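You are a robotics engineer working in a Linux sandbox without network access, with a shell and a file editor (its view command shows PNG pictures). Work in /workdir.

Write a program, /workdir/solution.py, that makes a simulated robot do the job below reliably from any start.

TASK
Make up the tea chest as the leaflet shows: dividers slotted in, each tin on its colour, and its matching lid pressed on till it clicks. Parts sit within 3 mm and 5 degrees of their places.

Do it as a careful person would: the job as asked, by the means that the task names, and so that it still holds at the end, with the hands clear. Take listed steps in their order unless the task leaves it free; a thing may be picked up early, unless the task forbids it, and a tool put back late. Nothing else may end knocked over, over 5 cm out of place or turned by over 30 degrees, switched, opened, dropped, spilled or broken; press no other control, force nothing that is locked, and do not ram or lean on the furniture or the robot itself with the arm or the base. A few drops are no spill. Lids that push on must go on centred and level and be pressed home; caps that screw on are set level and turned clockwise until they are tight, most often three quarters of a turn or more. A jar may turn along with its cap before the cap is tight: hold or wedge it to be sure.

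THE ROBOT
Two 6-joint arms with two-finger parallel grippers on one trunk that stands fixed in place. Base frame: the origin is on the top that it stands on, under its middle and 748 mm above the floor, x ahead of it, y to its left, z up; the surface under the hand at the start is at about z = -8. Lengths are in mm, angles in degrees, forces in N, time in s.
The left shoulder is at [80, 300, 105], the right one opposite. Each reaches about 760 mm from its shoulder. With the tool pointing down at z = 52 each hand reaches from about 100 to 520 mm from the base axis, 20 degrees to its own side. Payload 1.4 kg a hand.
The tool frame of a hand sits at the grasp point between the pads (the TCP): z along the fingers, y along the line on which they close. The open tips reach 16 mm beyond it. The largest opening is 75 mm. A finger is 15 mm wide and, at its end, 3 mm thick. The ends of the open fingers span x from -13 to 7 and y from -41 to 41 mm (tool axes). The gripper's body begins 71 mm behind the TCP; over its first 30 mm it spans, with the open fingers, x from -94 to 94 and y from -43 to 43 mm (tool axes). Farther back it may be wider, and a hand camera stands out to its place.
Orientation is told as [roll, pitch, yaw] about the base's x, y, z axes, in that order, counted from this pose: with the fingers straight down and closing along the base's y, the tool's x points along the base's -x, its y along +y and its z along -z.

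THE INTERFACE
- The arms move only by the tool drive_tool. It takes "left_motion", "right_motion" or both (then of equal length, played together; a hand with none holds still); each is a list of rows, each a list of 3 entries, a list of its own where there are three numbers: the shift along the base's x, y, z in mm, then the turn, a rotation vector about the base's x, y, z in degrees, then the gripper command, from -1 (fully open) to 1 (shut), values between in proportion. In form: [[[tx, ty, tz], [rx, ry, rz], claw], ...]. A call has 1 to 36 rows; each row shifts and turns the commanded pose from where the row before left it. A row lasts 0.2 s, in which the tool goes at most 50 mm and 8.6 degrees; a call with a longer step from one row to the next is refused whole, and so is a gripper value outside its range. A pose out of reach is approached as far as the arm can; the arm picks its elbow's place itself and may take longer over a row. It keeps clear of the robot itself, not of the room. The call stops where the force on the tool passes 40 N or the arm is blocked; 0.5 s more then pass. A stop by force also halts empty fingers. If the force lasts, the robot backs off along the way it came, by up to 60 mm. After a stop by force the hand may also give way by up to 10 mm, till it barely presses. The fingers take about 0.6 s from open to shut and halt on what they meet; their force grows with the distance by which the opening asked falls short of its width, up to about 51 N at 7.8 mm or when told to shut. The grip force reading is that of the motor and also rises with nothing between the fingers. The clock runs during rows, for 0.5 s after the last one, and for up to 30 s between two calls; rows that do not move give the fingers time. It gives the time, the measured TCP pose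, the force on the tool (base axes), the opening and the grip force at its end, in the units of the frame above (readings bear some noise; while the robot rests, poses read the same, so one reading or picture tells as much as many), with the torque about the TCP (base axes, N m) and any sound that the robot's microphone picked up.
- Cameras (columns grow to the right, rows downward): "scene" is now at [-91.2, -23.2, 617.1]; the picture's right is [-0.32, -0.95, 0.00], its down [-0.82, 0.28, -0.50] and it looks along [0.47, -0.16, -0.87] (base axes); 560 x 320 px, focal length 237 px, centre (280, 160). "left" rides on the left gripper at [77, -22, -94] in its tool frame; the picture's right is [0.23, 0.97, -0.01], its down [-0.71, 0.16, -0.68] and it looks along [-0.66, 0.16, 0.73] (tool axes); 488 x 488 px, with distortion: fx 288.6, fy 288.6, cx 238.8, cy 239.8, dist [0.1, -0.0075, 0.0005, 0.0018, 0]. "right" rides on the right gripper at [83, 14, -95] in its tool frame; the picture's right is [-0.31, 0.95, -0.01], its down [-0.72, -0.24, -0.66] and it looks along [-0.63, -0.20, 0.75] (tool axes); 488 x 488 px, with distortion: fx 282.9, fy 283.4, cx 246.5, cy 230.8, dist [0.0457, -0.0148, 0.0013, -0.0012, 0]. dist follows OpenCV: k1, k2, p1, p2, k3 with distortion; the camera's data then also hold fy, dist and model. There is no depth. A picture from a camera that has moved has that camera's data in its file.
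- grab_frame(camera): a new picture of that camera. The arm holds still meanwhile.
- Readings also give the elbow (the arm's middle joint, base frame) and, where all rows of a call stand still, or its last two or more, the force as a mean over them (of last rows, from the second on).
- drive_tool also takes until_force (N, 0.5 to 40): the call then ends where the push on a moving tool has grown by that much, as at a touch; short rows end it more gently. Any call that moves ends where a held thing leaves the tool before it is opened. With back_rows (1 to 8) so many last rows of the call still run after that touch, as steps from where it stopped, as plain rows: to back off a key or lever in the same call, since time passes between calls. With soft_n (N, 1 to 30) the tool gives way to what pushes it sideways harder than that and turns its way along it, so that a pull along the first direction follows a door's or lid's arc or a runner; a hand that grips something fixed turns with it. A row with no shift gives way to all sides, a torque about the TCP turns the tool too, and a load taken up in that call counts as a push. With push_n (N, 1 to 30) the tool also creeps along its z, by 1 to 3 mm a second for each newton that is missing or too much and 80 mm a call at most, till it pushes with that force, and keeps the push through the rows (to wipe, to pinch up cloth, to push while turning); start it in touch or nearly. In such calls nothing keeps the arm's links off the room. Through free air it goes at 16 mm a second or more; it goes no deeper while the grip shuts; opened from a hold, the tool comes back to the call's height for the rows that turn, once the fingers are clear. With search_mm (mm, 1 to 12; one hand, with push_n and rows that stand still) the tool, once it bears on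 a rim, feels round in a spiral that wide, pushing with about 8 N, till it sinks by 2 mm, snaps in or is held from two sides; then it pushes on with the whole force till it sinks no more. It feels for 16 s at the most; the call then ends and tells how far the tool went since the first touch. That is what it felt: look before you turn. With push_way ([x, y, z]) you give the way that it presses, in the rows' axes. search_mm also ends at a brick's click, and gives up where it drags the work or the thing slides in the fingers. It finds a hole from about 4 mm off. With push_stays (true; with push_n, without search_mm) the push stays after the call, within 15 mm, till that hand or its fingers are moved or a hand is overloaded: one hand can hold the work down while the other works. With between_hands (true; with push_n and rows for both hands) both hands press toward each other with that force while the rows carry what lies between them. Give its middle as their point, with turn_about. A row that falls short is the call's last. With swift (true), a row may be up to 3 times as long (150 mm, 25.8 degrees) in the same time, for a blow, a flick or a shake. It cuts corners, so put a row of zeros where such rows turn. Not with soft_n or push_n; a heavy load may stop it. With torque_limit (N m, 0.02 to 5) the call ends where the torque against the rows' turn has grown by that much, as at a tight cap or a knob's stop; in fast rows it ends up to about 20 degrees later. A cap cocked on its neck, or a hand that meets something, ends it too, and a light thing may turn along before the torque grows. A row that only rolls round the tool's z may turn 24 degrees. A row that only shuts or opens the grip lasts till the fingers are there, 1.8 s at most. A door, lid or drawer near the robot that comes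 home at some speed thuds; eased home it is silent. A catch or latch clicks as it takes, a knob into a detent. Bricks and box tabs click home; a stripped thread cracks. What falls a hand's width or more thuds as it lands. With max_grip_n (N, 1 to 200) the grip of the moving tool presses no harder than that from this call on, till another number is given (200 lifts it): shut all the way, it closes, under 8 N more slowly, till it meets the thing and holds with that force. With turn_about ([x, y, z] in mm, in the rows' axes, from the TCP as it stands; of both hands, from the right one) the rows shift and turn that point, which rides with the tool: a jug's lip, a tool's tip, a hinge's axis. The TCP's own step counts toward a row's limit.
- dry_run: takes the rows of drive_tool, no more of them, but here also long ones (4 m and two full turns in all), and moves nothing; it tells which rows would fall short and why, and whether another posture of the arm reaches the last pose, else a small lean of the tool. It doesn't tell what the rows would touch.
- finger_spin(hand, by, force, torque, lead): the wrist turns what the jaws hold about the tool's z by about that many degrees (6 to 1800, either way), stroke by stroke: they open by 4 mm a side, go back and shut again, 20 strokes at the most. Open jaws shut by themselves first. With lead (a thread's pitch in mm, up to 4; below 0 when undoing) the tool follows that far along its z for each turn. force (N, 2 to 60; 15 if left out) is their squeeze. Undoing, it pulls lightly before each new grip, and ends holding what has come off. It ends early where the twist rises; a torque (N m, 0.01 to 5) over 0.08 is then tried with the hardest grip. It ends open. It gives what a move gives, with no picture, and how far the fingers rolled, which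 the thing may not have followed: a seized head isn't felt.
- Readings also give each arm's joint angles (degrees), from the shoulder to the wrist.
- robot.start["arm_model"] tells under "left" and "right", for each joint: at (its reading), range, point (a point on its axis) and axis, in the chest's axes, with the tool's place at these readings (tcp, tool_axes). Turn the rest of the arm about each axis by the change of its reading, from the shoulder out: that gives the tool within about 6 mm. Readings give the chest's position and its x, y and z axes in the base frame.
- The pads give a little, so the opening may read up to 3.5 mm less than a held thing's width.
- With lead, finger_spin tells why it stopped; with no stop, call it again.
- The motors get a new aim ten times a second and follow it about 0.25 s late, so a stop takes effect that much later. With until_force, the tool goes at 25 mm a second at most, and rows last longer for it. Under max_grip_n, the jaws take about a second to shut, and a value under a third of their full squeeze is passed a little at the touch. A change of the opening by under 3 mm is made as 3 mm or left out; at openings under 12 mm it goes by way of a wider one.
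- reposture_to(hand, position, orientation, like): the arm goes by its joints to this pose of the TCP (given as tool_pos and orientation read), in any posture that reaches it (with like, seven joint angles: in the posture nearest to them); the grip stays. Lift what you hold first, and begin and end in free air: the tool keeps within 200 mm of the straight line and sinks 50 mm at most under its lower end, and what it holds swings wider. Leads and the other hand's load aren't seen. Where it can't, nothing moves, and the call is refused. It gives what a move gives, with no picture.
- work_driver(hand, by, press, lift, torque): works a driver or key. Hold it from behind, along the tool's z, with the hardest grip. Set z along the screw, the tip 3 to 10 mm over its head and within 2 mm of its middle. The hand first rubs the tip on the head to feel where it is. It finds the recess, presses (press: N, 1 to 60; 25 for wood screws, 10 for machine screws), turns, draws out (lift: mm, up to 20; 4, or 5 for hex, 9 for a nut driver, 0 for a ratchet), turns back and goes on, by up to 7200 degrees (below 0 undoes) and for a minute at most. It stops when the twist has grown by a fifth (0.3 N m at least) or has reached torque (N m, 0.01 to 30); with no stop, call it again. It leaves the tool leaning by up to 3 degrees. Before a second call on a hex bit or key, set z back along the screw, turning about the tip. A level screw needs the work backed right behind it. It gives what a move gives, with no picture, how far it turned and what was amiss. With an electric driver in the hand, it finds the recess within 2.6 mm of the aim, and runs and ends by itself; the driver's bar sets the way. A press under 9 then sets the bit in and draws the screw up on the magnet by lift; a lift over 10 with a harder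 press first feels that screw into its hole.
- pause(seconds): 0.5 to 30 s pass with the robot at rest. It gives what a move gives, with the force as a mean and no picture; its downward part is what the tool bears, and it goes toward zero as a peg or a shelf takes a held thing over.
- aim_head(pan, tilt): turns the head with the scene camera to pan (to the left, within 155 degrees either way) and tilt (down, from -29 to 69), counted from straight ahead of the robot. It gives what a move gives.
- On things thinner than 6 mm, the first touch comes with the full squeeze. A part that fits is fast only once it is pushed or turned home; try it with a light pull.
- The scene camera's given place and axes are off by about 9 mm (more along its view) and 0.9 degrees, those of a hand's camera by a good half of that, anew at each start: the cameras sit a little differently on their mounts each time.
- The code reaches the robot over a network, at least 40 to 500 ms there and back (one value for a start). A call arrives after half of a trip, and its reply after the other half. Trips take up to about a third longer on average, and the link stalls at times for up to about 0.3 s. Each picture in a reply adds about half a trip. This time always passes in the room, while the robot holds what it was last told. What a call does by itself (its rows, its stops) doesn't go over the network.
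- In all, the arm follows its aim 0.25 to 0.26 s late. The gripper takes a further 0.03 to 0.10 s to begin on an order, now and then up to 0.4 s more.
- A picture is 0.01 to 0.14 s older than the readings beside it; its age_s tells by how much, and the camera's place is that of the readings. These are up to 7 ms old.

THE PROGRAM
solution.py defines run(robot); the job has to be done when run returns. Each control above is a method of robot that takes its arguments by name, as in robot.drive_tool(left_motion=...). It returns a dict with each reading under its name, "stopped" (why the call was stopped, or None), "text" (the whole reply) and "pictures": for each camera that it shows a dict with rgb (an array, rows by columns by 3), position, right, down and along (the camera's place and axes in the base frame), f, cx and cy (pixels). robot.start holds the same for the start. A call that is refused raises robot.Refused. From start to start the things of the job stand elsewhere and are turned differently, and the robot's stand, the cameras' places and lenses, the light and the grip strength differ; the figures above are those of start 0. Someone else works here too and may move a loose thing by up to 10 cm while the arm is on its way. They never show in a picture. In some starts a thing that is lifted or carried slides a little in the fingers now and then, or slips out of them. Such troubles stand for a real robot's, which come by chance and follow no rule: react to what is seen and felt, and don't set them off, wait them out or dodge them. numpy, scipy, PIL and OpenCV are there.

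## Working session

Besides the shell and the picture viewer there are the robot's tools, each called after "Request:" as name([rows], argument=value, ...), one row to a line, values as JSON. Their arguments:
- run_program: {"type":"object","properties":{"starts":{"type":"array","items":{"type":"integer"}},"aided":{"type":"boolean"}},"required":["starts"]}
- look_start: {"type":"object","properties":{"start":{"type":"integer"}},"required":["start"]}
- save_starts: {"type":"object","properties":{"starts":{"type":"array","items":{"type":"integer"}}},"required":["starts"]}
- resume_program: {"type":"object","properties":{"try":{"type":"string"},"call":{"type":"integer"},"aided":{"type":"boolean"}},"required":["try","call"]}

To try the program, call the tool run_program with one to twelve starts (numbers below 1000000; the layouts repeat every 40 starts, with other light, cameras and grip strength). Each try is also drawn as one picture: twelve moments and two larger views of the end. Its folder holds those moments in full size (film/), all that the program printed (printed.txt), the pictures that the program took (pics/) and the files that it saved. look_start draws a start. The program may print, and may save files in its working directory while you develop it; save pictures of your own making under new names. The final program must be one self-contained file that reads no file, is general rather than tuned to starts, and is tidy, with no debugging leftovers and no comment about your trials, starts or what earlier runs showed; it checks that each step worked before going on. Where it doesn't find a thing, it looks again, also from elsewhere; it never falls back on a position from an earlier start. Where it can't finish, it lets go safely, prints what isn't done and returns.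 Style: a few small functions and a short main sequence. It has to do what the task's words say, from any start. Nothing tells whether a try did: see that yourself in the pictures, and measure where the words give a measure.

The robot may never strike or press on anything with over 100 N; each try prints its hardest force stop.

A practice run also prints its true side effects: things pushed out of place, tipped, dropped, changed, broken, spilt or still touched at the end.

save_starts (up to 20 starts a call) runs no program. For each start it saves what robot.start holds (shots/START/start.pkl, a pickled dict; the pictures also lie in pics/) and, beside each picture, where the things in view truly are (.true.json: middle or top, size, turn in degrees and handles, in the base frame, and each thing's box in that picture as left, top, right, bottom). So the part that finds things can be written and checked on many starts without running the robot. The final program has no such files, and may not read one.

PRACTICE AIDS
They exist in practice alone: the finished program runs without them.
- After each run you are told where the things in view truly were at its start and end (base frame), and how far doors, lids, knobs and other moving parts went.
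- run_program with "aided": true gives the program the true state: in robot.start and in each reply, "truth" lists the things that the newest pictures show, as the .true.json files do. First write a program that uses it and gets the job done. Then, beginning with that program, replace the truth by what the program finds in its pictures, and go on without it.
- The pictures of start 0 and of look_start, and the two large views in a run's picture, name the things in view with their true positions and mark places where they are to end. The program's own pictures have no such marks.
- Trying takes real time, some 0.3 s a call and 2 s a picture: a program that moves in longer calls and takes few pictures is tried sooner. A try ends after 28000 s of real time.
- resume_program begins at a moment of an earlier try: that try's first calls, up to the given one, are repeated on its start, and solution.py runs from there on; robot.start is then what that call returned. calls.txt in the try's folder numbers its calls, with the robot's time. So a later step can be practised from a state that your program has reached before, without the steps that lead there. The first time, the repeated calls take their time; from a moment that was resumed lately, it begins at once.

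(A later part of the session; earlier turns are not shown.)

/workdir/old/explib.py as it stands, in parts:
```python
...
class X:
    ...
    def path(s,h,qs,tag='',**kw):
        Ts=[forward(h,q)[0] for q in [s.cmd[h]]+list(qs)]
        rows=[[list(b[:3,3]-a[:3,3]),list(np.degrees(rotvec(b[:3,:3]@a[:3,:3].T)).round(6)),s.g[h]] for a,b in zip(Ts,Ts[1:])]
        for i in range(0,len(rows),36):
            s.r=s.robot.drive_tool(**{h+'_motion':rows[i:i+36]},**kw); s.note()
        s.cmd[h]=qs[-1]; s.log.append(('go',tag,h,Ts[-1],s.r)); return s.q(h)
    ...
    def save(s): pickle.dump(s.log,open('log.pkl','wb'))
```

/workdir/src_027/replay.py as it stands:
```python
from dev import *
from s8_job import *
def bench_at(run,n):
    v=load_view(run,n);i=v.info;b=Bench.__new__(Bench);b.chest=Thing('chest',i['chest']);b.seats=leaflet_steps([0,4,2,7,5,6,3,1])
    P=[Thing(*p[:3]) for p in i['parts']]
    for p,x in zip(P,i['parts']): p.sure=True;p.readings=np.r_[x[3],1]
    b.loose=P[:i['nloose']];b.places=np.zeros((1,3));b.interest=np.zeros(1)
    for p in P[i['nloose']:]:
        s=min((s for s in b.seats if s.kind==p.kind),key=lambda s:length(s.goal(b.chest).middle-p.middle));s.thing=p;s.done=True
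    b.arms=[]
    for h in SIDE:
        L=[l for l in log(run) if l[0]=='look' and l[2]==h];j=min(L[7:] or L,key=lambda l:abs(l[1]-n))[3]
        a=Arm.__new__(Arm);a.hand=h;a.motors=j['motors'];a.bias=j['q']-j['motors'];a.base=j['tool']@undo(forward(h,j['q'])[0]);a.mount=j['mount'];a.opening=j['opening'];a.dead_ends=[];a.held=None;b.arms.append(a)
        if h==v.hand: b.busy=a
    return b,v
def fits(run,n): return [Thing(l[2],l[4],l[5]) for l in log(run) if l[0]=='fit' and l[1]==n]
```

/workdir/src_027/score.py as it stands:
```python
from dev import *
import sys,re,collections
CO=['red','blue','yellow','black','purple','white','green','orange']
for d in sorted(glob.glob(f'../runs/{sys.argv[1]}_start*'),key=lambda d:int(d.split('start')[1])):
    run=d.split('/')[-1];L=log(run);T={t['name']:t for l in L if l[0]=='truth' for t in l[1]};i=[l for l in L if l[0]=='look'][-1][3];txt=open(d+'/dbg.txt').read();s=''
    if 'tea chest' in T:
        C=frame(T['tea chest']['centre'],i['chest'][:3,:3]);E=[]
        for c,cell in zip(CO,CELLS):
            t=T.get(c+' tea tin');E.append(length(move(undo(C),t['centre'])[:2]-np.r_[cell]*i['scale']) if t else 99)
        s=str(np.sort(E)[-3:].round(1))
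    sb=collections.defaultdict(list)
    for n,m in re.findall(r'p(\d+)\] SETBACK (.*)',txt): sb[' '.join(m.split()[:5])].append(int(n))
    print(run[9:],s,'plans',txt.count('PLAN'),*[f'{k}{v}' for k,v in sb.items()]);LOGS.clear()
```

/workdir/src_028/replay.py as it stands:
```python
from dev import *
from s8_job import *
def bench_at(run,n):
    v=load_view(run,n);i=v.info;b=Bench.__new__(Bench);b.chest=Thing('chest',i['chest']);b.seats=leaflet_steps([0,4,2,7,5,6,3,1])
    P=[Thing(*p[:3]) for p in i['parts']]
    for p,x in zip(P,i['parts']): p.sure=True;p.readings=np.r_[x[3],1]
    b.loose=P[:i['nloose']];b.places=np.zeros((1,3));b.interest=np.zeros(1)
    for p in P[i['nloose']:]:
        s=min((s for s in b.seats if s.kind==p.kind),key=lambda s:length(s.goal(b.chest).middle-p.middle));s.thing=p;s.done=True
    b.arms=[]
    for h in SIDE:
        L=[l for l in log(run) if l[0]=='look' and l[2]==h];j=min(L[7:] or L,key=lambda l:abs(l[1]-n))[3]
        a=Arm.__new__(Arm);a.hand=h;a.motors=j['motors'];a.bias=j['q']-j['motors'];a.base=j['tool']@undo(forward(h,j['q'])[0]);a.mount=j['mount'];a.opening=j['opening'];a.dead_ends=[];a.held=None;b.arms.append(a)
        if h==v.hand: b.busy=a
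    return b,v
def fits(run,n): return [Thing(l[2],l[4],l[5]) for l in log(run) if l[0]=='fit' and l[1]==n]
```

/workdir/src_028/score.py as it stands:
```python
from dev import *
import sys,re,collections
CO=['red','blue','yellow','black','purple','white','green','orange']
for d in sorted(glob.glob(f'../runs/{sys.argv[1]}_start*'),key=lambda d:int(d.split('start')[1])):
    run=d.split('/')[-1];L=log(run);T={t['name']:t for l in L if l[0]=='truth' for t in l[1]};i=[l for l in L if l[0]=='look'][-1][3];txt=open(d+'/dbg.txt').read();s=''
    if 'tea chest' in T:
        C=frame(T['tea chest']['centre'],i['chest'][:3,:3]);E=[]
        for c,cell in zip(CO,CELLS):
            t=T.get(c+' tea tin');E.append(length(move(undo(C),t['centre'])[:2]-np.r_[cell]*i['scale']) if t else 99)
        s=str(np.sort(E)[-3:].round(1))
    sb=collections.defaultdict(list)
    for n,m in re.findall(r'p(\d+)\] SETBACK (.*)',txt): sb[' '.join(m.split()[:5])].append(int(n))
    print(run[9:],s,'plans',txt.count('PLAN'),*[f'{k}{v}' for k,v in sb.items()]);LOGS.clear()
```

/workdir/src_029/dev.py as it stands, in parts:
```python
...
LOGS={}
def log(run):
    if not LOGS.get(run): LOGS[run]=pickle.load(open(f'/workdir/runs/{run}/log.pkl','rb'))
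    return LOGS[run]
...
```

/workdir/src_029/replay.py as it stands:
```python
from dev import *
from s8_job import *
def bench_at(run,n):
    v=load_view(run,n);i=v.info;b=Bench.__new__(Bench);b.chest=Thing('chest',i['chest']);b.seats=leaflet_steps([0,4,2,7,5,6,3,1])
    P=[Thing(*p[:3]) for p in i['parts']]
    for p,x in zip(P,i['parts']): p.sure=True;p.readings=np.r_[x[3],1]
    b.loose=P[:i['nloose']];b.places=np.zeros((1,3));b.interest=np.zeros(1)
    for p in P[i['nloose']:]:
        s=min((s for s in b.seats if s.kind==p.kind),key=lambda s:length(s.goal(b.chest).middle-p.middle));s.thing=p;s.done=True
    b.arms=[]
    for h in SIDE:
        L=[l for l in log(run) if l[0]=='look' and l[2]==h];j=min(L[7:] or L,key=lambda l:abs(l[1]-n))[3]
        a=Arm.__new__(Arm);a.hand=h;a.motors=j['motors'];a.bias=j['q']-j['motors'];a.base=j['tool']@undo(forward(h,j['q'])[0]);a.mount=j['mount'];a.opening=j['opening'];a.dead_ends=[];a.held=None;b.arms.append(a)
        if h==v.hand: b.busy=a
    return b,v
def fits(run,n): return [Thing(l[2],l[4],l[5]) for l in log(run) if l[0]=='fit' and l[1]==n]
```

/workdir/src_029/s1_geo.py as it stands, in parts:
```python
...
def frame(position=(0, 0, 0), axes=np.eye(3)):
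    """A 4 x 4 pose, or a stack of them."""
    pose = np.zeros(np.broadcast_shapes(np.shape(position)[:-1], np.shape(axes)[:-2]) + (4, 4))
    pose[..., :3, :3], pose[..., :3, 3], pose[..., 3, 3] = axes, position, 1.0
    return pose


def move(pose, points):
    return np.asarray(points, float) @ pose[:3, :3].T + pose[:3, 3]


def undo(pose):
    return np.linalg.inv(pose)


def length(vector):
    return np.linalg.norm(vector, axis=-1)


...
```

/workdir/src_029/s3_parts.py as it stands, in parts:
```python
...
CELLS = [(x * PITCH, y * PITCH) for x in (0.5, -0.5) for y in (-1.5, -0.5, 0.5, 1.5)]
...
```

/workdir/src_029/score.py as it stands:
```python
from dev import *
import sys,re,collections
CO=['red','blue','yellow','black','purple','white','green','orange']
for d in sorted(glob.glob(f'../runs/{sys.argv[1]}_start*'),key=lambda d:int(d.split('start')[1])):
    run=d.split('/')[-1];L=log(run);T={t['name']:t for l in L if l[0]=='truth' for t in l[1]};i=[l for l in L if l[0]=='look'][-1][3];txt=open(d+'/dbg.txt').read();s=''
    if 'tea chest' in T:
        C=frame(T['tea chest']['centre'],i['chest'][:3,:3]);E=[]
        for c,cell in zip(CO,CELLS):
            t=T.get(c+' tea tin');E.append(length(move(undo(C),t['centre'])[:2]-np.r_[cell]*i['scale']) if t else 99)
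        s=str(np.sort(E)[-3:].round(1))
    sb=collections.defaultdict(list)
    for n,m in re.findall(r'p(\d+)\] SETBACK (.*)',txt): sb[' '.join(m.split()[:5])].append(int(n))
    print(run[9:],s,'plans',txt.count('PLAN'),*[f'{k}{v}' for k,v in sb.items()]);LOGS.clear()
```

Request:
run_program(starts=[141,115,116,117,118,126,111,98,109,113,92,99], aided=false)

```text
start 141: the program ran to its end; ended at 2723 s after 1348 calls; force stops 0; side effects: none; picture: runs/031_start141/film.png
truly, at the start (base frame, mm): long divider middle [349.0, -203.0, 21.0], turned 121.0 degrees; short divider middle [235.0, -106.0, 21.0], turned 121.0 degrees; short divider middle [307.0, -228.0, 21.0], turned 121.0 degrees; short divider middle [380.0, -350.0, 21.0], turned 121.0 degrees; black tea tin middle [326.0, 79.0, 31.0], turned 21.0 degrees; yellow tea tin middle [290.0, -41.0, 31.0], turned 36.0 degrees; blue tea tin middle [343.0, -20.0, 31.0], turned 81.0 degrees; red tea tin middle [95.0, -60.0, 12.0], turned 127.0 degrees; orange tea tin middle [351.0, 209.0, 31.0], turned 153.0 degrees; green tea tin middle [179.0, 173.0, 20.0], turned -11.0 degrees; white tea tin middle [172.0, -2.0, 31.0], turned 53.0 degrees; purple tea tin middle [269.0, 224.0, 20.0], turned 156.0 degrees; black tin lid middle [714.0, -493.0, -3.0], turned -28.0 degrees; yellow tin lid middle [501.0, -412.0, 8.0], turned -39.0 degrees; blue tin lid middle [487.0, -597.0, -3.0], turned -147.0 degrees; red tin lid middle [569.0, -312.0, 8.0], turned 2.0 degrees
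truly, at the end (base frame, mm): long divider middle [451.0, -141.0, 27.0], turned -59.0 degrees; short divider middle [422.0, -91.0, 27.0], turned 30.0 degrees; short divider middle [451.0, -142.0, 27.0], turned -150.0 degrees; short divider middle [481.0, -192.0, 27.0], turned -150.0 degrees; black tea tin middle [433.0, -50.0, 37.0], turned -38.0 degrees; yellow tea tin middle [462.0, -102.0, 37.0], turned -22.0 degrees; blue tea tin middle [492.0, -153.0, 37.0], turned 21.0 degrees; red tea tin middle [521.0, -203.0, 37.0], turned -62.0 degrees; orange tea tin middle [380.0, -81.0, 37.0], turned 159.0 degrees; green tea tin middle [412.0, -131.0, 37.0], turned -104.0 degrees; white tea tin middle [442.0, -181.0, 37.0], turned -25.0 degrees; purple tea tin middle [470.0, -232.0, 37.0], turned 78.0 degrees; black tin lid middle [433.0, -50.0, 64.0], turned 34.0 degrees; yellow tin lid middle [462.0, -102.0, 64.0], turned 2.0 degrees; blue tin lid middle [492.0, -153.0, 64.0], turned -96.0 degrees; red tin lid middle [521.0, -203.0, 64.0], turned 8.0 degrees
The chest is made up.
calls 1348 pics 267 real 3475 cpu 294 clock 2723.2 setbacks 0

start 115: the program ran to its end; ended at 1893 s after 1105 calls; force stops 0; side effects: none; picture: runs/031_start115/film.png
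truly, at the start (base frame, mm): long divider middle [295.0, 32.0, 21.0], turned 85.0 degrees; short divider middle [260.0, 171.0, 21.0], turned -134.0 degrees; short divider middle [262.0, 27.0, 21.0], turned 82.0 degrees; short divider middle [236.0, -98.0, 21.0], turned 85.0 degrees; black tea tin middle [452.0, 325.0, 31.0], turned 110.0 degrees; yellow tea tin middle [502.0, 423.0, 20.0], turned -111.0 degrees; blue tea tin middle [323.0, 282.0, 31.0], turned -57.0 degrees; red tea tin middle [348.0, 434.0, 20.0], turned 14.0 degrees; orange tea tin middle [363.0, 226.0, 31.0], turned -35.0 degrees; green tea tin middle [423.0, 225.0, 31.0], turned 140.0 degrees; white tea tin middle [236.0, 364.0, 31.0], turned -42.0 degrees; purple tea tin middle [566.0, 387.0, 20.0], turned -104.0 degrees; black tin lid middle [450.0, -237.0, 9.0], turned 1.0 degrees; yellow tin lid middle [307.0, -230.0, 9.0], turned 38.0 degrees; blue tin lid middle [432.0, -320.0, 9.0], turned -25.0 degrees; red tin lid middle [266.0, -278.0, 9.0], turned 64.0 degrees
truly, at the end (base frame, mm): long divider middle [406.0, 23.0, 27.0], turned 85.0 degrees; short divider middle [411.0, 78.0, 27.0], turned 175.0 degrees; short divider middle [406.0, 23.0, 27.0], turned 175.0 degrees; short divider middle [401.0, -33.0, 27.0], turned -5.0 degrees; black tea tin middle [441.0, 103.0, 36.0], turned 65.0 degrees; yellow tea tin middle [436.0, 48.0, 36.0], turned -171.0 degrees; blue tea tin middle [432.0, -8.0, 36.0], turned -95.0 degrees; red tea tin middle [428.0, -63.0, 36.0], turned -45.0 degrees; orange tea tin middle [387.0, 108.0, 36.0], turned -69.0 degrees; green tea tin middle [382.0, 53.0, 36.0], turned 107.0 degrees; white tea tin middle [376.0, -3.0, 36.0], turned -131.0 degrees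; purple tea tin middle [372.0, -59.0, 36.0], turned -164.0 degrees; black tin lid middle [441.0, 103.0, 62.0], turned 117.0 degrees; yellow tin lid middle [436.0, 48.0, 62.0], turned 67.0 degrees; blue tin lid middle [432.0, -8.0, 62.0], turned 15.0 degrees; red tin lid middle [428.0, -63.0, 62.0], turned 94.0 degrees
The chest is made up.
calls 1105 pics 218 real 2408 cpu 136 clock 1892.7 setbacks 0

start 116: the program ran to its end; ended at 1746 s after 1021 calls; force stops 0; side effects: none; picture: runs/031_start116/film.png
truly, at the start (base frame, mm): long divider middle [307.0, 141.0, 25.0], turned 83.0 degrees; short divider middle [278.0, 286.0, 25.0], turned -97.0 degrees; short divider middle [260.0, 148.0, 25.0], turned 83.0 degrees; short divider middle [241.0, 9.0, 25.0], turned 83.0 degrees; black tea tin middle [432.0, 301.0, 35.0], turned 144.0 degrees; yellow tea tin middle [485.0, 533.0, 16.0], turned -8.0 degrees; blue tea tin middle [536.0, 357.0, 35.0], turned -149.0 degrees; red tea tin middle [564.0, 523.0, 24.0], turned 12.0 degrees; orange tea tin middle [237.0, 294.0, 35.0], turned 12.0 degrees; green tea tin middle [291.0, 554.0, 24.0], turned -79.0 degrees; white tea tin middle [366.0, 401.0, 35.0], turned 163.0 degrees; purple tea tin middle [355.0, 507.0, 35.0], turned 93.0 degrees; black tin lid middle [437.0, -221.0, 12.0], turned 82.0 degrees; yellow tin lid middle [372.0, -50.0, 12.0], turned -86.0 degrees; blue tin lid middle [186.0, -204.0, 12.0], turned -105.0 degrees; red tin lid middle [315.0, -181.0, 12.0], turned -2.0 degrees
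truly, at the end (base frame, mm): long divider middle [423.0, 127.0, 31.0], turned 83.0 degrees; short divider middle [431.0, 184.0, 31.0], turned 173.0 degrees; short divider middle [423.0, 126.0, 31.0], turned 173.0 degrees; short divider middle [416.0, 69.0, 31.0], turned 173.0 degrees; black tea tin middle [463.0, 210.0, 41.0], turned 97.0 degrees; yellow tea tin middle [456.0, 152.0, 41.0], turned -84.0 degrees; blue tea tin middle [448.0, 95.0, 41.0], turned 153.0 degrees; red tea tin middle [441.0, 37.0, 41.0], turned -65.0 degrees; orange tea tin middle [405.0, 216.0, 41.0], turned -53.0 degrees; green tea tin middle [398.0, 159.0, 41.0], turned 178.0 degrees; white tea tin middle [391.0, 102.0, 41.0], turned 97.0 degrees; purple tea tin middle [383.0, 43.0, 41.0], turned 2.0 degrees; black tin lid middle [463.0, 210.0, 67.0], turned -130.0 degrees; yellow tin lid middle [456.0, 152.0, 67.0], turned -84.0 degrees; blue tin lid middle [448.0, 95.0, 67.0], turned -78.0 degrees; red tin lid middle [441.0, 37.0, 67.0], turned 21.0 degrees
The chest is made up.
calls 1021 pics 218 real 2206 cpu 140 clock 1745.7 setbacks 0

start 117: the program ran to its end; ended at 1682 s after 927 calls; force stops 0; side effects: none; picture: runs/031_start117/film.png
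truly, at the start (base frame, mm): long divider middle [305.0, -165.0, 27.0], turned 95.0 degrees; short divider middle [232.0, -28.0, 27.0], turned 94.0 degrees; short divider middle [258.0, -177.0, 27.0], turned 94.0 degrees; short divider middle [250.0, -309.0, 27.0], turned 94.0 degrees; black tea tin middle [221.0, 170.0, 37.0], turned -11.0 degrees; yellow tea tin middle [438.0, 38.0, 37.0], turned -47.0 degrees; blue tea tin middle [423.0, 176.0, 37.0], turned -136.0 degrees; red tea tin middle [258.0, 90.0, 37.0], turned 55.0 degrees; orange tea tin middle [319.0, 198.0, 37.0], turned 123.0 degrees; green tea tin middle [493.0, 113.0, 37.0], turned 162.0 degrees; white tea tin middle [200.0, 80.0, 37.0], turned -141.0 degrees; purple tea tin middle [503.0, 258.0, 26.0], turned 71.0 degrees; black tin lid middle [509.0, -557.0, 3.0], turned 136.0 degrees; yellow tin lid middle [294.0, -352.0, 14.0], turned -112.0 degrees; blue tin lid middle [455.0, -358.0, 14.0], turned -64.0 degrees; red tin lid middle [421.0, -406.0, 14.0], turned -123.0 degrees
truly, at the end (base frame, mm): long divider middle [406.0, -157.0, 33.0], turned 93.0 degrees; short divider middle [402.0, -100.0, 33.0], turned 3.0 degrees; short divider middle [406.0, -158.0, 33.0], turned 3.0 degrees; short divider middle [409.0, -216.0, 33.0], turned -177.0 degrees; black tea tin middle [430.0, -70.0, 42.0], turned -27.0 degrees; yellow tea tin middle [434.0, -127.0, 42.0], turned -45.0 degrees; blue tea tin middle [437.0, -186.0, 42.0], turned 132.0 degrees; red tea tin middle [441.0, -243.0, 42.0], turned 28.0 degrees; orange tea tin middle [372.0, -71.0, 42.0], turned 119.0 degrees; green tea tin middle [376.0, -130.0, 42.0], turned 148.0 degrees; white tea tin middle [379.0, -188.0, 42.0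], turned -149.0 degrees; purple tea tin middle [383.0, -247.0, 42.0], turned -30.0 degrees; black tin lid middle [430.0, -70.0, 69.0], turned -137.0 degrees; yellow tin lid middle [434.0, -127.0, 69.0], turned -75.0 degrees; blue tin lid middle [437.0, -186.0, 69.0], turned -41.0 degrees; red tin lid middle [441.0, -243.0, 69.0], turned -105.0 degrees
The chest is made up.
calls 927 pics 210 real 2134 cpu 135 clock 1682.1 setbacks 0

start 118: the program ran to its end; ended at 2115 s after 1102 calls; force stops 0; side effects: none; picture: runs/031_start118/film.png
truly, at the start (base frame, mm): long divider middle [296.0, 147.0, 21.0], turned -103.0 degrees; short divider middle [235.0, 291.0, 21.0], turned 94.0 degrees; short divider middle [244.0, 150.0, 21.0], turned 94.0 degrees; short divider middle [254.0, 10.0, 21.0], turned 94.0 degrees; black tea tin middle [424.0, 320.0, 31.0], turned 3.0 degrees; yellow tea tin middle [201.0, 240.0, 31.0], turned 79.0 degrees; blue tea tin middle [246.0, 465.0, 31.0], turned -151.0 degrees; orange tea tin middle [207.0, 163.0, 31.0], turned 99.0 degrees; green tea tin middle [501.0, 569.0, 20.0], turned 144.0 degrees; white tea tin middle [375.0, 484.0, 31.0], turned 170.0 degrees; purple tea tin middle [304.0, 531.0, 31.0], turned 173.0 degrees; black tin lid middle [352.0, -58.0, 8.0], turned -79.0 degrees; yellow tin lid middle [220.0, -10.0, 8.0], turned 11.0 degrees; blue tin lid middle [505.0, -243.0, -3.0], turned -118.0 degrees; red tin lid middle [485.0, -3.0, 8.0], turned 126.0 degrees; orange tin lid middle [247.0, -135.0, 8.0], turned 29.0 degrees
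truly, at the end (base frame, mm): long divider middle [410.0, 162.0, 27.0], turned -86.0 degrees; short divider middle [406.0, 220.0, 27.0], turned -176.0 degrees; short divider middle [409.0, 162.0, 27.0], turned -176.0 degrees; short divider middle [414.0, 104.0, 27.0], turned -176.0 degrees; black tea tin middle [434.0, 251.0, 37.0], turned -38.0 degrees; yellow tea tin middle [437.0, 193.0, 37.0], turned 26.0 degrees; blue tea tin middle [441.0, 135.0, 37.0], turned 133.0 degrees; red tea tin middle [445.0, 76.0, 37.0], turned -86.0 degrees; orange tea tin middle [375.0, 247.0, 37.0], turned 103.0 degrees; green tea tin middle [380.0, 189.0, 37.0], turned 74.0 degrees; white tea tin middle [383.0, 130.0, 37.0], turned 98.0 degrees; purple tea tin middle [386.0, 72.0, 37.0], turned 97.0 degrees; black tin lid middle [434.0, 251.0, 63.0], turned -29.0 degrees; yellow tin lid middle [437.0, 193.0, 63.0], turned 40.0 degrees; blue tin lid middle [441.0, 135.0, 63.0], turned -29.0 degrees; red tin lid middle [445.0, 76.0, 63.0], turned 105.0 degrees
The chest is made up.
calls 1102 pics 244 real 2799 cpu 325 clock 2115.0 setbacks 1

start 126: the program ran to its end; ended at 2855 s after 1268 calls; force stops 0; side effects: none; picture: runs/031_start126/film.png
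truly, at the start (base frame, mm): long divider middle [275.0, 52.0, 23.0], turned 94.0 degrees; short divider middle [216.0, 186.0, 23.0], turned 94.0 degrees; short divider middle [227.0, 48.0, 23.0], turned 94.0 degrees; short divider middle [254.0, -88.0, 23.0], turned 94.0 degrees; black tea tin middle [458.0, 386.0, 32.0], turned -83.0 degrees; yellow tea tin middle [293.0, 323.0, 32.0], turned 173.0 degrees; blue tea tin middle [285.0, 231.0, 32.0], turned 153.0 degrees; orange tea tin middle [444.0, 264.0, 32.0], turned 41.0 degrees; green tea tin middle [329.0, 452.0, 22.0], turned 15.0 degrees; white tea tin middle [354.0, 298.0, 32.0], turned -12.0 degrees; black tin lid middle [331.0, -377.0, -1.0], turned -175.0 degrees; yellow tin lid middle [466.0, -286.0, 10.0], turned 42.0 degrees; blue tin lid middle [339.0, -263.0, 10.0], turned -141.0 degrees; red tin lid middle [299.0, -178.0, 10.0], turned 158.0 degrees; orange tin lid middle [482.0, -372.0, -1.0], turned -123.0 degrees; green tin lid middle [192.0, -80.0, 10.0], turned -163.0 degrees
truly, at the end (base frame, mm): long divider middle [389.0, 61.0, 28.0], turned 95.0 degrees; short divider middle [385.0, 119.0, 28.0], turned -175.0 degrees; short divider middle [390.0, 61.0, 28.0], turned -176.0 degrees; short divider middle [394.0, 4.0, 28.0], turned 4.0 degrees; black tea tin middle [412.0, 150.0, 38.0], turned -133.0 degrees; yellow tea tin middle [415.0, 90.0, 38.0], turned 117.0 degrees; blue tea tin middle [421.0, 34.0, 38.0], turned 175.0 degrees; orange tea tin middle [354.0, 145.0, 38.0], turned 5.0 degrees; green tea tin middle [359.0, 88.0, 38.0], turned -56.0 degrees; white tea tin middle [363.0, 30.0, 38.0], turned -61.0 degrees; purple tea tin middle [368.0, -26.0, 38.0], turned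 148.0 degrees; black tin lid middle [412.0, 150.0, 64.0], turned -42.0 degrees; yellow tin lid middle [415.0, 90.0, 64.0], turned 64.0 degrees; blue tin lid middle [421.0, 34.0, 64.0], turned -107.0 degrees; red tin lid middle [425.0, -22.0, 64.0], turned 176.0 degrees; orange tin lid middle [354.0, 145.0, 64.0], turned -23.0 degrees
The chest is made up.
calls 1268 pics 281 real 3603 cpu 689 clock 2854.6 setbacks 7

start 111: the program ran to its end; ended at 1925 s after 1098 calls; force stops 0; side effects: none; picture: runs/031_start111/film.png
truly, at the start (base frame, mm): long divider middle [262.0, 114.0, 28.0], turned 103.0 degrees; short divider middle [186.0, 238.0, 28.0], turned 103.0 degrees; short divider middle [216.0, 104.0, 28.0], turned 103.0 degrees; short divider middle [246.0, -31.0, 28.0], turned 103.0 degrees; black tea tin middle [252.0, 260.0, 37.0], turned 155.0 degrees; yellow tea tin middle [378.0, 415.0, 37.0], turned 69.0 degrees; red tea tin middle [208.0, 520.0, 27.0], turned -93.0 degrees; green tea tin middle [169.0, 457.0, 37.0], turned -152.0 degrees; white tea tin middle [335.0, 345.0, 37.0], turned 154.0 degrees; purple tea tin middle [381.0, 509.0, 37.0], turned -89.0 degrees; black tin lid middle [287.0, -358.0, 4.0], turned 60.0 degrees; yellow tin lid middle [323.0, -189.0, 15.0], turned -139.0 degrees; blue tin lid middle [531.0, -213.0, 12.0], turned -62.0 degrees; red tin lid middle [542.0, -105.0, 13.0], turned -50.0 degrees; orange tin lid middle [433.0, -257.0, 4.0], turned 35.0 degrees; green tin lid middle [486.0, -43.0, 15.0], turned -177.0 degrees
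truly, at the end (base frame, mm): long divider middle [374.0, 140.0, 33.0], turned 103.0 degrees; short divider middle [362.0, 195.0, 33.0], turned -167.0 degrees; short divider middle [375.0, 140.0, 33.0], turned -167.0 degrees; short divider middle [387.0, 84.0, 33.0], turned -167.0 degrees; black tea tin middle [383.0, 229.0, 43.0], turned 145.0 degrees; yellow tea tin middle [396.0, 174.0, 43.0], turned 14.0 degrees; blue tea tin middle [408.0, 118.0, 43.0], turned -109.0 degrees; orange tea tin middle [329.0, 217.0, 43.0], turned -86.0 degrees; green tea tin middle [340.0, 162.0, 43.0], turned 118.0 degrees; white tea tin middle [354.0, 105.0, 43.0], turned 101.0 degrees; purple tea tin middle [366.0, 51.0, 43.0], turned -151.0 degrees; black tin lid middle [383.0, 229.0, 69.0], turned -147.0 degrees; yellow tin lid middle [396.0, 174.0, 69.0], turned -25.0 degrees; blue tin lid middle [408.0, 118.0, 69.0], turned 41.0 degrees; red tin lid middle [422.0, 62.0, 69.0], turned -34.0 degrees; orange tin lid middle [329.0, 217.0, 69.0], turned -157.0 degrees
The chest is made up.
calls 1098 pics 243 real 2357 cpu 176 clock 1925.4 setbacks 0

start 98: the program ran to its end; ended at 2129 s after 1057 calls; force stops 0; side effects: none; picture: runs/031_start98/film.png
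truly, at the start (base frame, mm): long divider middle [304.0, 90.0, 21.0], turned 93.0 degrees; short divider middle [249.0, 227.0, 21.0], turned 93.0 degrees; short divider middle [256.0, 88.0, 21.0], turned -87.0 degrees; short divider middle [263.0, -52.0, 21.0], turned 93.0 degrees; black tea tin middle [362.0, 355.0, 31.0], turned 148.0 degrees; yellow tea tin middle [360.0, 267.0, 31.0], turned -103.0 degrees; blue tea tin middle [448.0, 273.0, 31.0], turned -163.0 degrees; red tea tin middle [324.0, 518.0, 12.0], turned -178.0 degrees; orange tea tin middle [211.0, 400.0, 31.0], turned 164.0 degrees; green tea tin middle [143.0, 330.0, 12.0], turned 97.0 degrees; white tea tin middle [449.0, 379.0, 31.0], turned 52.0 degrees; purple tea tin middle [463.0, 501.0, 24.0], turned 82.0 degrees; black tin lid middle [470.0, -210.0, 8.0], turned -142.0 degrees; yellow tin lid middle [367.0, -139.0, 8.0], turned 116.0 degrees; blue tin lid middle [293.0, -351.0, -3.0], turned 85.0 degrees; red tin lid middle [510.0, -163.0, 8.0], turned -111.0 degrees
truly, at the end (base frame, mm): long divider middle [420.0, 96.0, 27.0], turned 93.0 degrees; short divider middle [417.0, 154.0, 27.0], turned -177.0 degrees; short divider middle [420.0, 96.0, 27.0], turned 3.0 degrees; short divider middle [423.0, 38.0, 27.0], turned -177.0 degrees; black tea tin middle [445.0, 184.0, 36.0], turned 105.0 degrees; yellow tea tin middle [448.0, 126.0, 36.0], turned -141.0 degrees; blue tea tin middle [451.0, 70.0, 36.0], turned 158.0 degrees; red tea tin middle [453.0, 10.0, 36.0], turned 110.0 degrees; orange tea tin middle [387.0, 182.0, 36.0], turned 81.0 degrees; green tea tin middle [391.0, 123.0, 36.0], turned -131.0 degrees; white tea tin middle [393.0, 66.0, 36.0], turned -4.0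 degrees; purple tea tin middle [395.0, 8.0, 36.0], turned -28.0 degrees; black tin lid middle [445.0, 184.0, 63.0], turned -40.0 degrees; yellow tin lid middle [448.0, 126.0, 63.0], turned 143.0 degrees; blue tin lid middle [451.0, 70.0, 63.0], turned -153.0 degrees; red tin lid middle [453.0, 10.0, 63.0], turned -89.0 degrees
The chest is made up.
calls 1057 pics 221 real 2516 cpu 150 clock 2128.5 setbacks 1

start 109: the program ran to its end; ended at 1891 s after 1014 calls; force stops 0; side effects: none; picture: runs/031_start109/film.png
truly, at the start (base frame, mm): long divider middle [286.0, 128.0, 29.0], turned 97.0 degrees; short divider middle [218.0, 263.0, 29.0], turned 97.0 degrees; short divider middle [237.0, 121.0, 29.0], turned 97.0 degrees; short divider middle [255.0, -20.0, 29.0], turned 97.0 degrees; black tea tin middle [467.0, 484.0, 39.0], turned -105.0 degrees; yellow tea tin middle [266.0, 465.0, 39.0], turned 173.0 degrees; blue tea tin middle [179.0, 270.0, 39.0], turned -99.0 degrees; red tea tin middle [244.0, 386.0, 39.0], turned 31.0 degrees; orange tea tin middle [389.0, 392.0, 39.0], turned 153.0 degrees; green tea tin middle [370.0, 549.0, 28.0], turned -68.0 degrees; white tea tin middle [355.0, 450.0, 39.0], turned -135.0 degrees; purple tea tin middle [163.0, 362.0, 39.0], turned -44.0 degrees; black tin lid middle [372.0, -265.0, 11.0], turned 177.0 degrees; yellow tin lid middle [341.0, -173.0, 16.0], turned 90.0 degrees; blue tin lid middle [256.0, -144.0, 16.0], turned -37.0 degrees; red tin lid middle [444.0, -32.0, 16.0], turned 178.0 degrees
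truly, at the end (base frame, mm): long divider middle [403.0, 143.0, 35.0], turned 97.0 degrees; short divider middle [396.0, 202.0, 35.0], turned -172.0 degrees; short divider middle [404.0, 143.0, 35.0], turned -172.0 degrees; short divider middle [411.0, 84.0, 35.0], turned -172.0 degrees; black tea tin middle [421.0, 235.0, 45.0], turned -168.0 degrees; yellow tea tin middle [429.0, 175.0, 45.0], turned 101.0 degrees; blue tea tin middle [436.0, 117.0, 45.0], turned -162.0 degrees; red tea tin middle [445.0, 59.0, 45.0], turned -46.0 degrees; orange tea tin middle [364.0, 227.0, 45.0], turned 100.0 degrees; green tea tin middle [372.0, 168.0, 45.0], turned -143.0 degrees; white tea tin middle [377.0, 109.0, 45.0], turned 167.0 degrees; purple tea tin middle [386.0, 51.0, 45.0], turned -154.0 degrees; black tin lid middle [421.0, 235.0, 72.0], turned 0.0 degrees; yellow tin lid middle [429.0, 175.0, 72.0], turned 126.0 degrees; blue tin lid middle [436.0, 117.0, 72.0], turned 6.0 degrees; red tin lid middle [445.0, 59.0, 72.0], turned 179.0 degrees
The chest is made up.
calls 1014 pics 235 real 2400 cpu 198 clock 1891.3 setbacks 0

start 113: the program ran to its end; ended at 1740 s after 927 calls; force stops 0; side effects: none; picture: runs/031_start113/film.png
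truly, at the start (base frame, mm): long divider middle [281.0, -36.0, 23.0], turned 76.0 degrees; short divider middle [267.0, 109.0, 23.0], turned 76.0 degrees; short divider middle [235.0, -25.0, 23.0], turned 76.0 degrees; short divider middle [203.0, -159.0, 23.0], turned 76.0 degrees; black tea tin middle [369.0, 201.0, 33.0], turned 121.0 degrees; yellow tea tin middle [322.0, 367.0, 22.0], turned -35.0 degrees; blue tea tin middle [270.0, 250.0, 33.0], turned 34.0 degrees; red tea tin middle [478.0, 325.0, 22.0], turned 26.0 degrees; orange tea tin middle [380.0, 306.0, 33.0], turned 80.0 degrees; green tea tin middle [542.0, 149.0, 33.0], turned -38.0 degrees; white tea tin middle [461.0, 245.0, 33.0], turned -32.0 degrees; purple tea tin middle [573.0, 268.0, 33.0], turned -91.0 degrees; black tin lid middle [348.0, -264.0, 10.0], turned 47.0 degrees; blue tin lid middle [322.0, -363.0, 10.0], turned -11.0 degrees; red tin lid middle [249.0, -238.0, 10.0], turned 28.0 degrees; orange tin lid middle [227.0, -339.0, 10.0], turned -170.0 degrees
truly, at the end (base frame, mm): long divider middle [393.0, -63.0, 29.0], turned 76.0 degrees; short divider middle [407.0, -8.0, 29.0], turned 166.0 degrees; short divider middle [393.0, -63.0, 29.0], turned -14.0 degrees; short divider middle [379.0, -119.0, 29.0], turned -14.0 degrees; black tea tin middle [440.0, 13.0, 38.0], turned 93.0 degrees; yellow tea tin middle [428.0, -42.0, 38.0], turned -98.0 degrees; blue tea tin middle [414.0, -97.0, 38.0], turned -26.0 degrees; red tea tin middle [400.0, -153.0, 38.0], turned -106.0 degrees; orange tea tin middle [386.0, 27.0, 38.0], turned 21.0 degrees; green tea tin middle [372.0, -29.0, 38.0], turned -86.0 degrees; white tea tin middle [358.0, -84.0, 38.0], turned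 -38.0 degrees; purple tea tin middle [345.0, -139.0, 38.0], turned -143.0 degrees; black tin lid middle [440.0, 13.0, 65.0], turned 81.0 degrees; yellow tin lid middle [428.0, -42.0, 65.0], turned 99.0 degrees; blue tin lid middle [414.0, -97.0, 65.0], turned 36.0 degrees; red tin lid middle [400.0, -153.0, 65.0], turned 34.0 degrees
The chest is made up.
calls 927 pics 210 real 2273 cpu 127 clock 1739.9 setbacks 0

start 92: the program ran to its end; ended at 1973 s after 999 calls; force stops 0; side effects: none; picture: runs/031_start92/film.png
truly, at the start (base frame, mm): long divider middle [302.0, 106.0, 26.0], turned -107.0 degrees; short divider middle [251.0, 240.0, 26.0], turned 88.0 degrees; short divider middle [246.0, 96.0, 26.0], turned 88.0 degrees; short divider middle [240.0, -48.0, 26.0], turned 88.0 degrees; black tea tin middle [311.0, 272.0, 36.0], turned 162.0 degrees; yellow tea tin middle [456.0, 522.0, 17.0], turned 177.0 degrees; red tea tin middle [555.0, 494.0, 25.0], turned 32.0 degrees; orange tea tin middle [375.0, 281.0, 36.0], turned 62.0 degrees; green tea tin middle [481.0, 265.0, 36.0], turned -148.0 degrees; white tea tin middle [537.0, 404.0, 36.0], turned 54.0 degrees; black tin lid middle [417.0, -378.0, 2.0], turned -61.0 degrees; yellow tin lid middle [309.0, -150.0, 13.0], turned -58.0 degrees; blue tin lid middle [481.0, -165.0, 13.0], turned 65.0 degrees; red tin lid middle [202.0, -203.0, 13.0], turned 89.0 degrees; orange tin lid middle [209.0, -324.0, 2.0], turned 7.0 degrees; green tin lid middle [426.0, -106.0, 13.0], turned -63.0 degrees
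truly, at the end (base frame, mm): long divider middle [415.0, 89.0, 32.0], turned -92.0 degrees; short divider middle [418.0, 148.0, 32.0], turned 178.0 degrees; short divider middle [416.0, 89.0, 32.0], turned 178.0 degrees; short divider middle [413.0, 30.0, 32.0], turned 178.0 degrees; black tea tin middle [448.0, 178.0, 42.0], turned 125.0 degrees; yellow tea tin middle [447.0, 118.0, 42.0], turned -52.0 degrees; blue tea tin middle [444.0, 58.0, 42.0], turned -100.0 degrees; red tea tin middle [441.0, -2.0, 42.0], turned -32.0 degrees; orange tea tin middle [390.0, 180.0, 42.0], turned 12.0 degrees; green tea tin middle [388.0, 120.0, 42.0], turned 172.0 degrees; white tea tin middle [385.0, 60.0, 42.0], turned -13.0 degrees; purple tea tin middle [383.0, 2.0, 42.0], turned -94.0 degrees; black tin lid middle [448.0, 178.0, 70.0], turned 76.0 degrees; yellow tin lid middle [447.0, 118.0, 70.0], turned -25.0 degrees; blue tin lid middle [444.0, 58.0, 70.0], turned 97.0 degrees; red tin lid middle [441.0, -2.0, 70.0], turned 136.0 degrees
The chest is made up.
calls 999 pics 216 real 2330 cpu 134 clock 1972.9 setbacks 0

start 99: the program ran to its end; ended at 2052 s after 1105 calls; force stops 0; side effects: none; picture: runs/031_start99/film.png
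truly, at the start (base frame, mm): long divider middle [354.0, 195.0, 26.0], turned 59.0 degrees; short divider middle [387.0, 345.0, 26.0], turned 59.0 degrees; short divider middle [311.0, 221.0, 26.0], turned 59.0 degrees; short divider middle [236.0, 97.0, 26.0], turned 59.0 degrees; black tea tin middle [496.0, 539.0, 36.0], turned -121.0 degrees; yellow tea tin middle [673.0, 431.0, 36.0], turned -29.0 degrees; blue tea tin middle [403.0, 427.0, 36.0], turned 112.0 degrees; red tea tin middle [737.0, 406.0, 36.0], turned 107.0 degrees; orange tea tin middle [505.0, 313.0, 36.0], turned -93.0 degrees; green tea tin middle [577.0, 253.0, 36.0], turned -168.0 degrees; white tea tin middle [623.0, 341.0, 36.0], turned -95.0 degrees; purple tea tin middle [687.0, 330.0, 36.0], turned -125.0 degrees; black tin lid middle [277.0, 3.0, 12.0], turned -46.0 degrees; yellow tin lid middle [142.0, -125.0, 12.0], turned -30.0 degrees; blue tin lid middle [268.0, -267.0, 1.0], turned -19.0 degrees; red tin lid middle [335.0, -146.0, 12.0], turned -21.0 degrees
truly, at the end (base frame, mm): long divider middle [457.0, 132.0, 32.0], turned -121.0 degrees; short divider middle [489.0, 183.0, 32.0], turned -31.0 degrees; short divider middle [457.0, 132.0, 32.0], turned -31.0 degrees; short divider middle [426.0, 81.0, 32.0], turned 149.0 degrees; black tea tin middle [529.0, 193.0, 42.0], turned -130.0 degrees; yellow tea tin middle [499.0, 142.0, 42.0], turned -23.0 degrees; blue tea tin middle [466.0, 90.0, 42.0], turned 106.0 degrees; red tea tin middle [435.0, 39.0, 42.0], turned 109.0 degrees; orange tea tin middle [479.0, 225.0, 42.0], turned -74.0 degrees; green tea tin middle [448.0, 172.0, 42.0], turned -138.0 degrees; white tea tin middle [416.0, 123.0, 42.0], turned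 -84.0 degrees; purple tea tin middle [385.0, 71.0, 42.0], turned -108.0 degrees; black tin lid middle [529.0, 193.0, 70.0], turned -8.0 degrees; yellow tin lid middle [499.0, 142.0, 70.0], turned 28.0 degrees; blue tin lid middle [466.0, 90.0, 70.0], turned 42.0 degrees; red tin lid middle [435.0, 39.0, 70.0], turned 10.0 degrees
The chest is made up.
calls 1105 pics 222 real 2600 cpu 131 clock 2051.9 setbacks 0
```

```bash
cd /workdir/src; export OMP_NUM_THREADS=1; cp -r /workdir/src /workdir/src_031; python score.py 031; ../tools/ev.sh 031_126 0 300 "INSPECT yellow"; ../tools/ev.sh 031_141 0 300 "INSPECT orange";  ../tools/ev.sh 029_104 0 300 "INSPECT yellow"; ../tools/ev.sh 028_80 0 300 "INSPECT white"; cat > /tmp/t.py <<'E'
import sys;sys.path.insert(0,'/workdir/src')
from replay import *
CO=['red','blue','yellow','black','purple','white','green','orange']
A=[];B=[]
for d in sorted(glob.glob('/workdir/runs/02[5789]_start*')+glob.glob('/workdir/runs/031_start*')):
    R=d.split('/')[-1];L=log(R);I={}
    for l in L:
        if l[0]=='inspect': I.setdefault(l[2],[]).append(l[4][:2])
    T={t['name']:t for l in L if l[0]=='truth' for t in l[1]};i=[l for l in L if l[0]=='look'][-1][3]
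    for c,cell in zip(CO,CELLS):
        if c+' lid' not in I: continue
        A.append(length(I[c+' lid'][-1]))
        if 'tea chest' in T and len(I[c+' lid'])>1:
            C=frame(T['tea chest']['centre'],i['chest'][:3,:3]);B.append(np.r_[move(undo(C),T[c+' tea tin']['centre'])[:2]-np.r_[cell]*i['scale'],I[c+' lid'][-1],I[c+' lid'][-2]])
    LOGS.clear()
A=np.array(A);B=np.array(B);np.save('/tmp/B.npy',B)
print(len(A),np.histogram(A,[0,.6,.9,1.2,1.4,1.6,1.8,2,3,99])[0])
print(len(B),'true',np.histogram(length(B[:,:2]),[0,1,1.5,2,2.5,3,99])[0],'meas err',(B[:,2:4]-B[:,:2]).mean(0),(B[:,2:4]-B[:,:2]).std(0),np.sort(length(B[:,2:4]-B[:,:2]))[-6:],'repeat',(B[:,2:4]-B[:,4:]).std(0))
E
python /tmp/t.py
```

```text
92  plans 24
98  plans 27 it is no longer where[63]
99  plans 24
109  plans 22
111  plans 24
113  plans 21
115  plans 22
116  plans 24
117  plans 22
118  plans 25 it is no longer where[203]
126  plans 27 stopped in row 8 (left[80] stopped in row 10 (left[122] no grip leads to the[130, 138, 146] the fingers did not get[156] it is no longer where[160]
141  plans 29
[p104] INSPECT yellow tin [-0.66 0.72 -0 ] ln0.0 s0.82 
[p220] INSPECT yellow lid [-0.47 -1.38 -0 ] ln0.0 s0.93 clicked
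[p276] INSPECT yellow lid [-0.57 -1.36 -0 ] ln0.0 s0.92 clicked
[p153] INSPECT orange tin [-0.64 0.16 -0 ] ln0.0 s0.81 
[p259] INSPECT orange lid [-1.06 -0.01 -0 ] ln0.0 s0.90 clicked
[p267] INSPECT orange lid [-1.13 0.02 -0 ] ln0.0 s0.86 clicked
[p90] INSPECT yellow tin [ 0.37 0.21 -0 ] ln0.0 s0.80 
[p164] INSPECT yellow lid [-1.23 0.14 -0 ] ln0.0 s0.87 clicked
[p221] INSPECT yellow lid [-1.33 0.19 -0 ] ln0.0 s0.88 clicked
[p108] INSPECT white tin [ 0.33 -0.04 -0 ] ln0.0 s0.79 
[p196] INSPECT white lid [-1.55 -0.12 -0 ] ln0.0 s0.92 clicked
[p220] INSPECT white lid [-1.63 -0.15 -0 ] ln0.0 s0.91 clicked
478 [170 153 103  33  13   5   0   1   0]
191 true [112  49  26   4   0   0] meas err [0.1  0.03] [0.66 0.52] [1.56 1.57 1.62 1.71 1.76 3.2 ] repeat [0.28 0.13]
```

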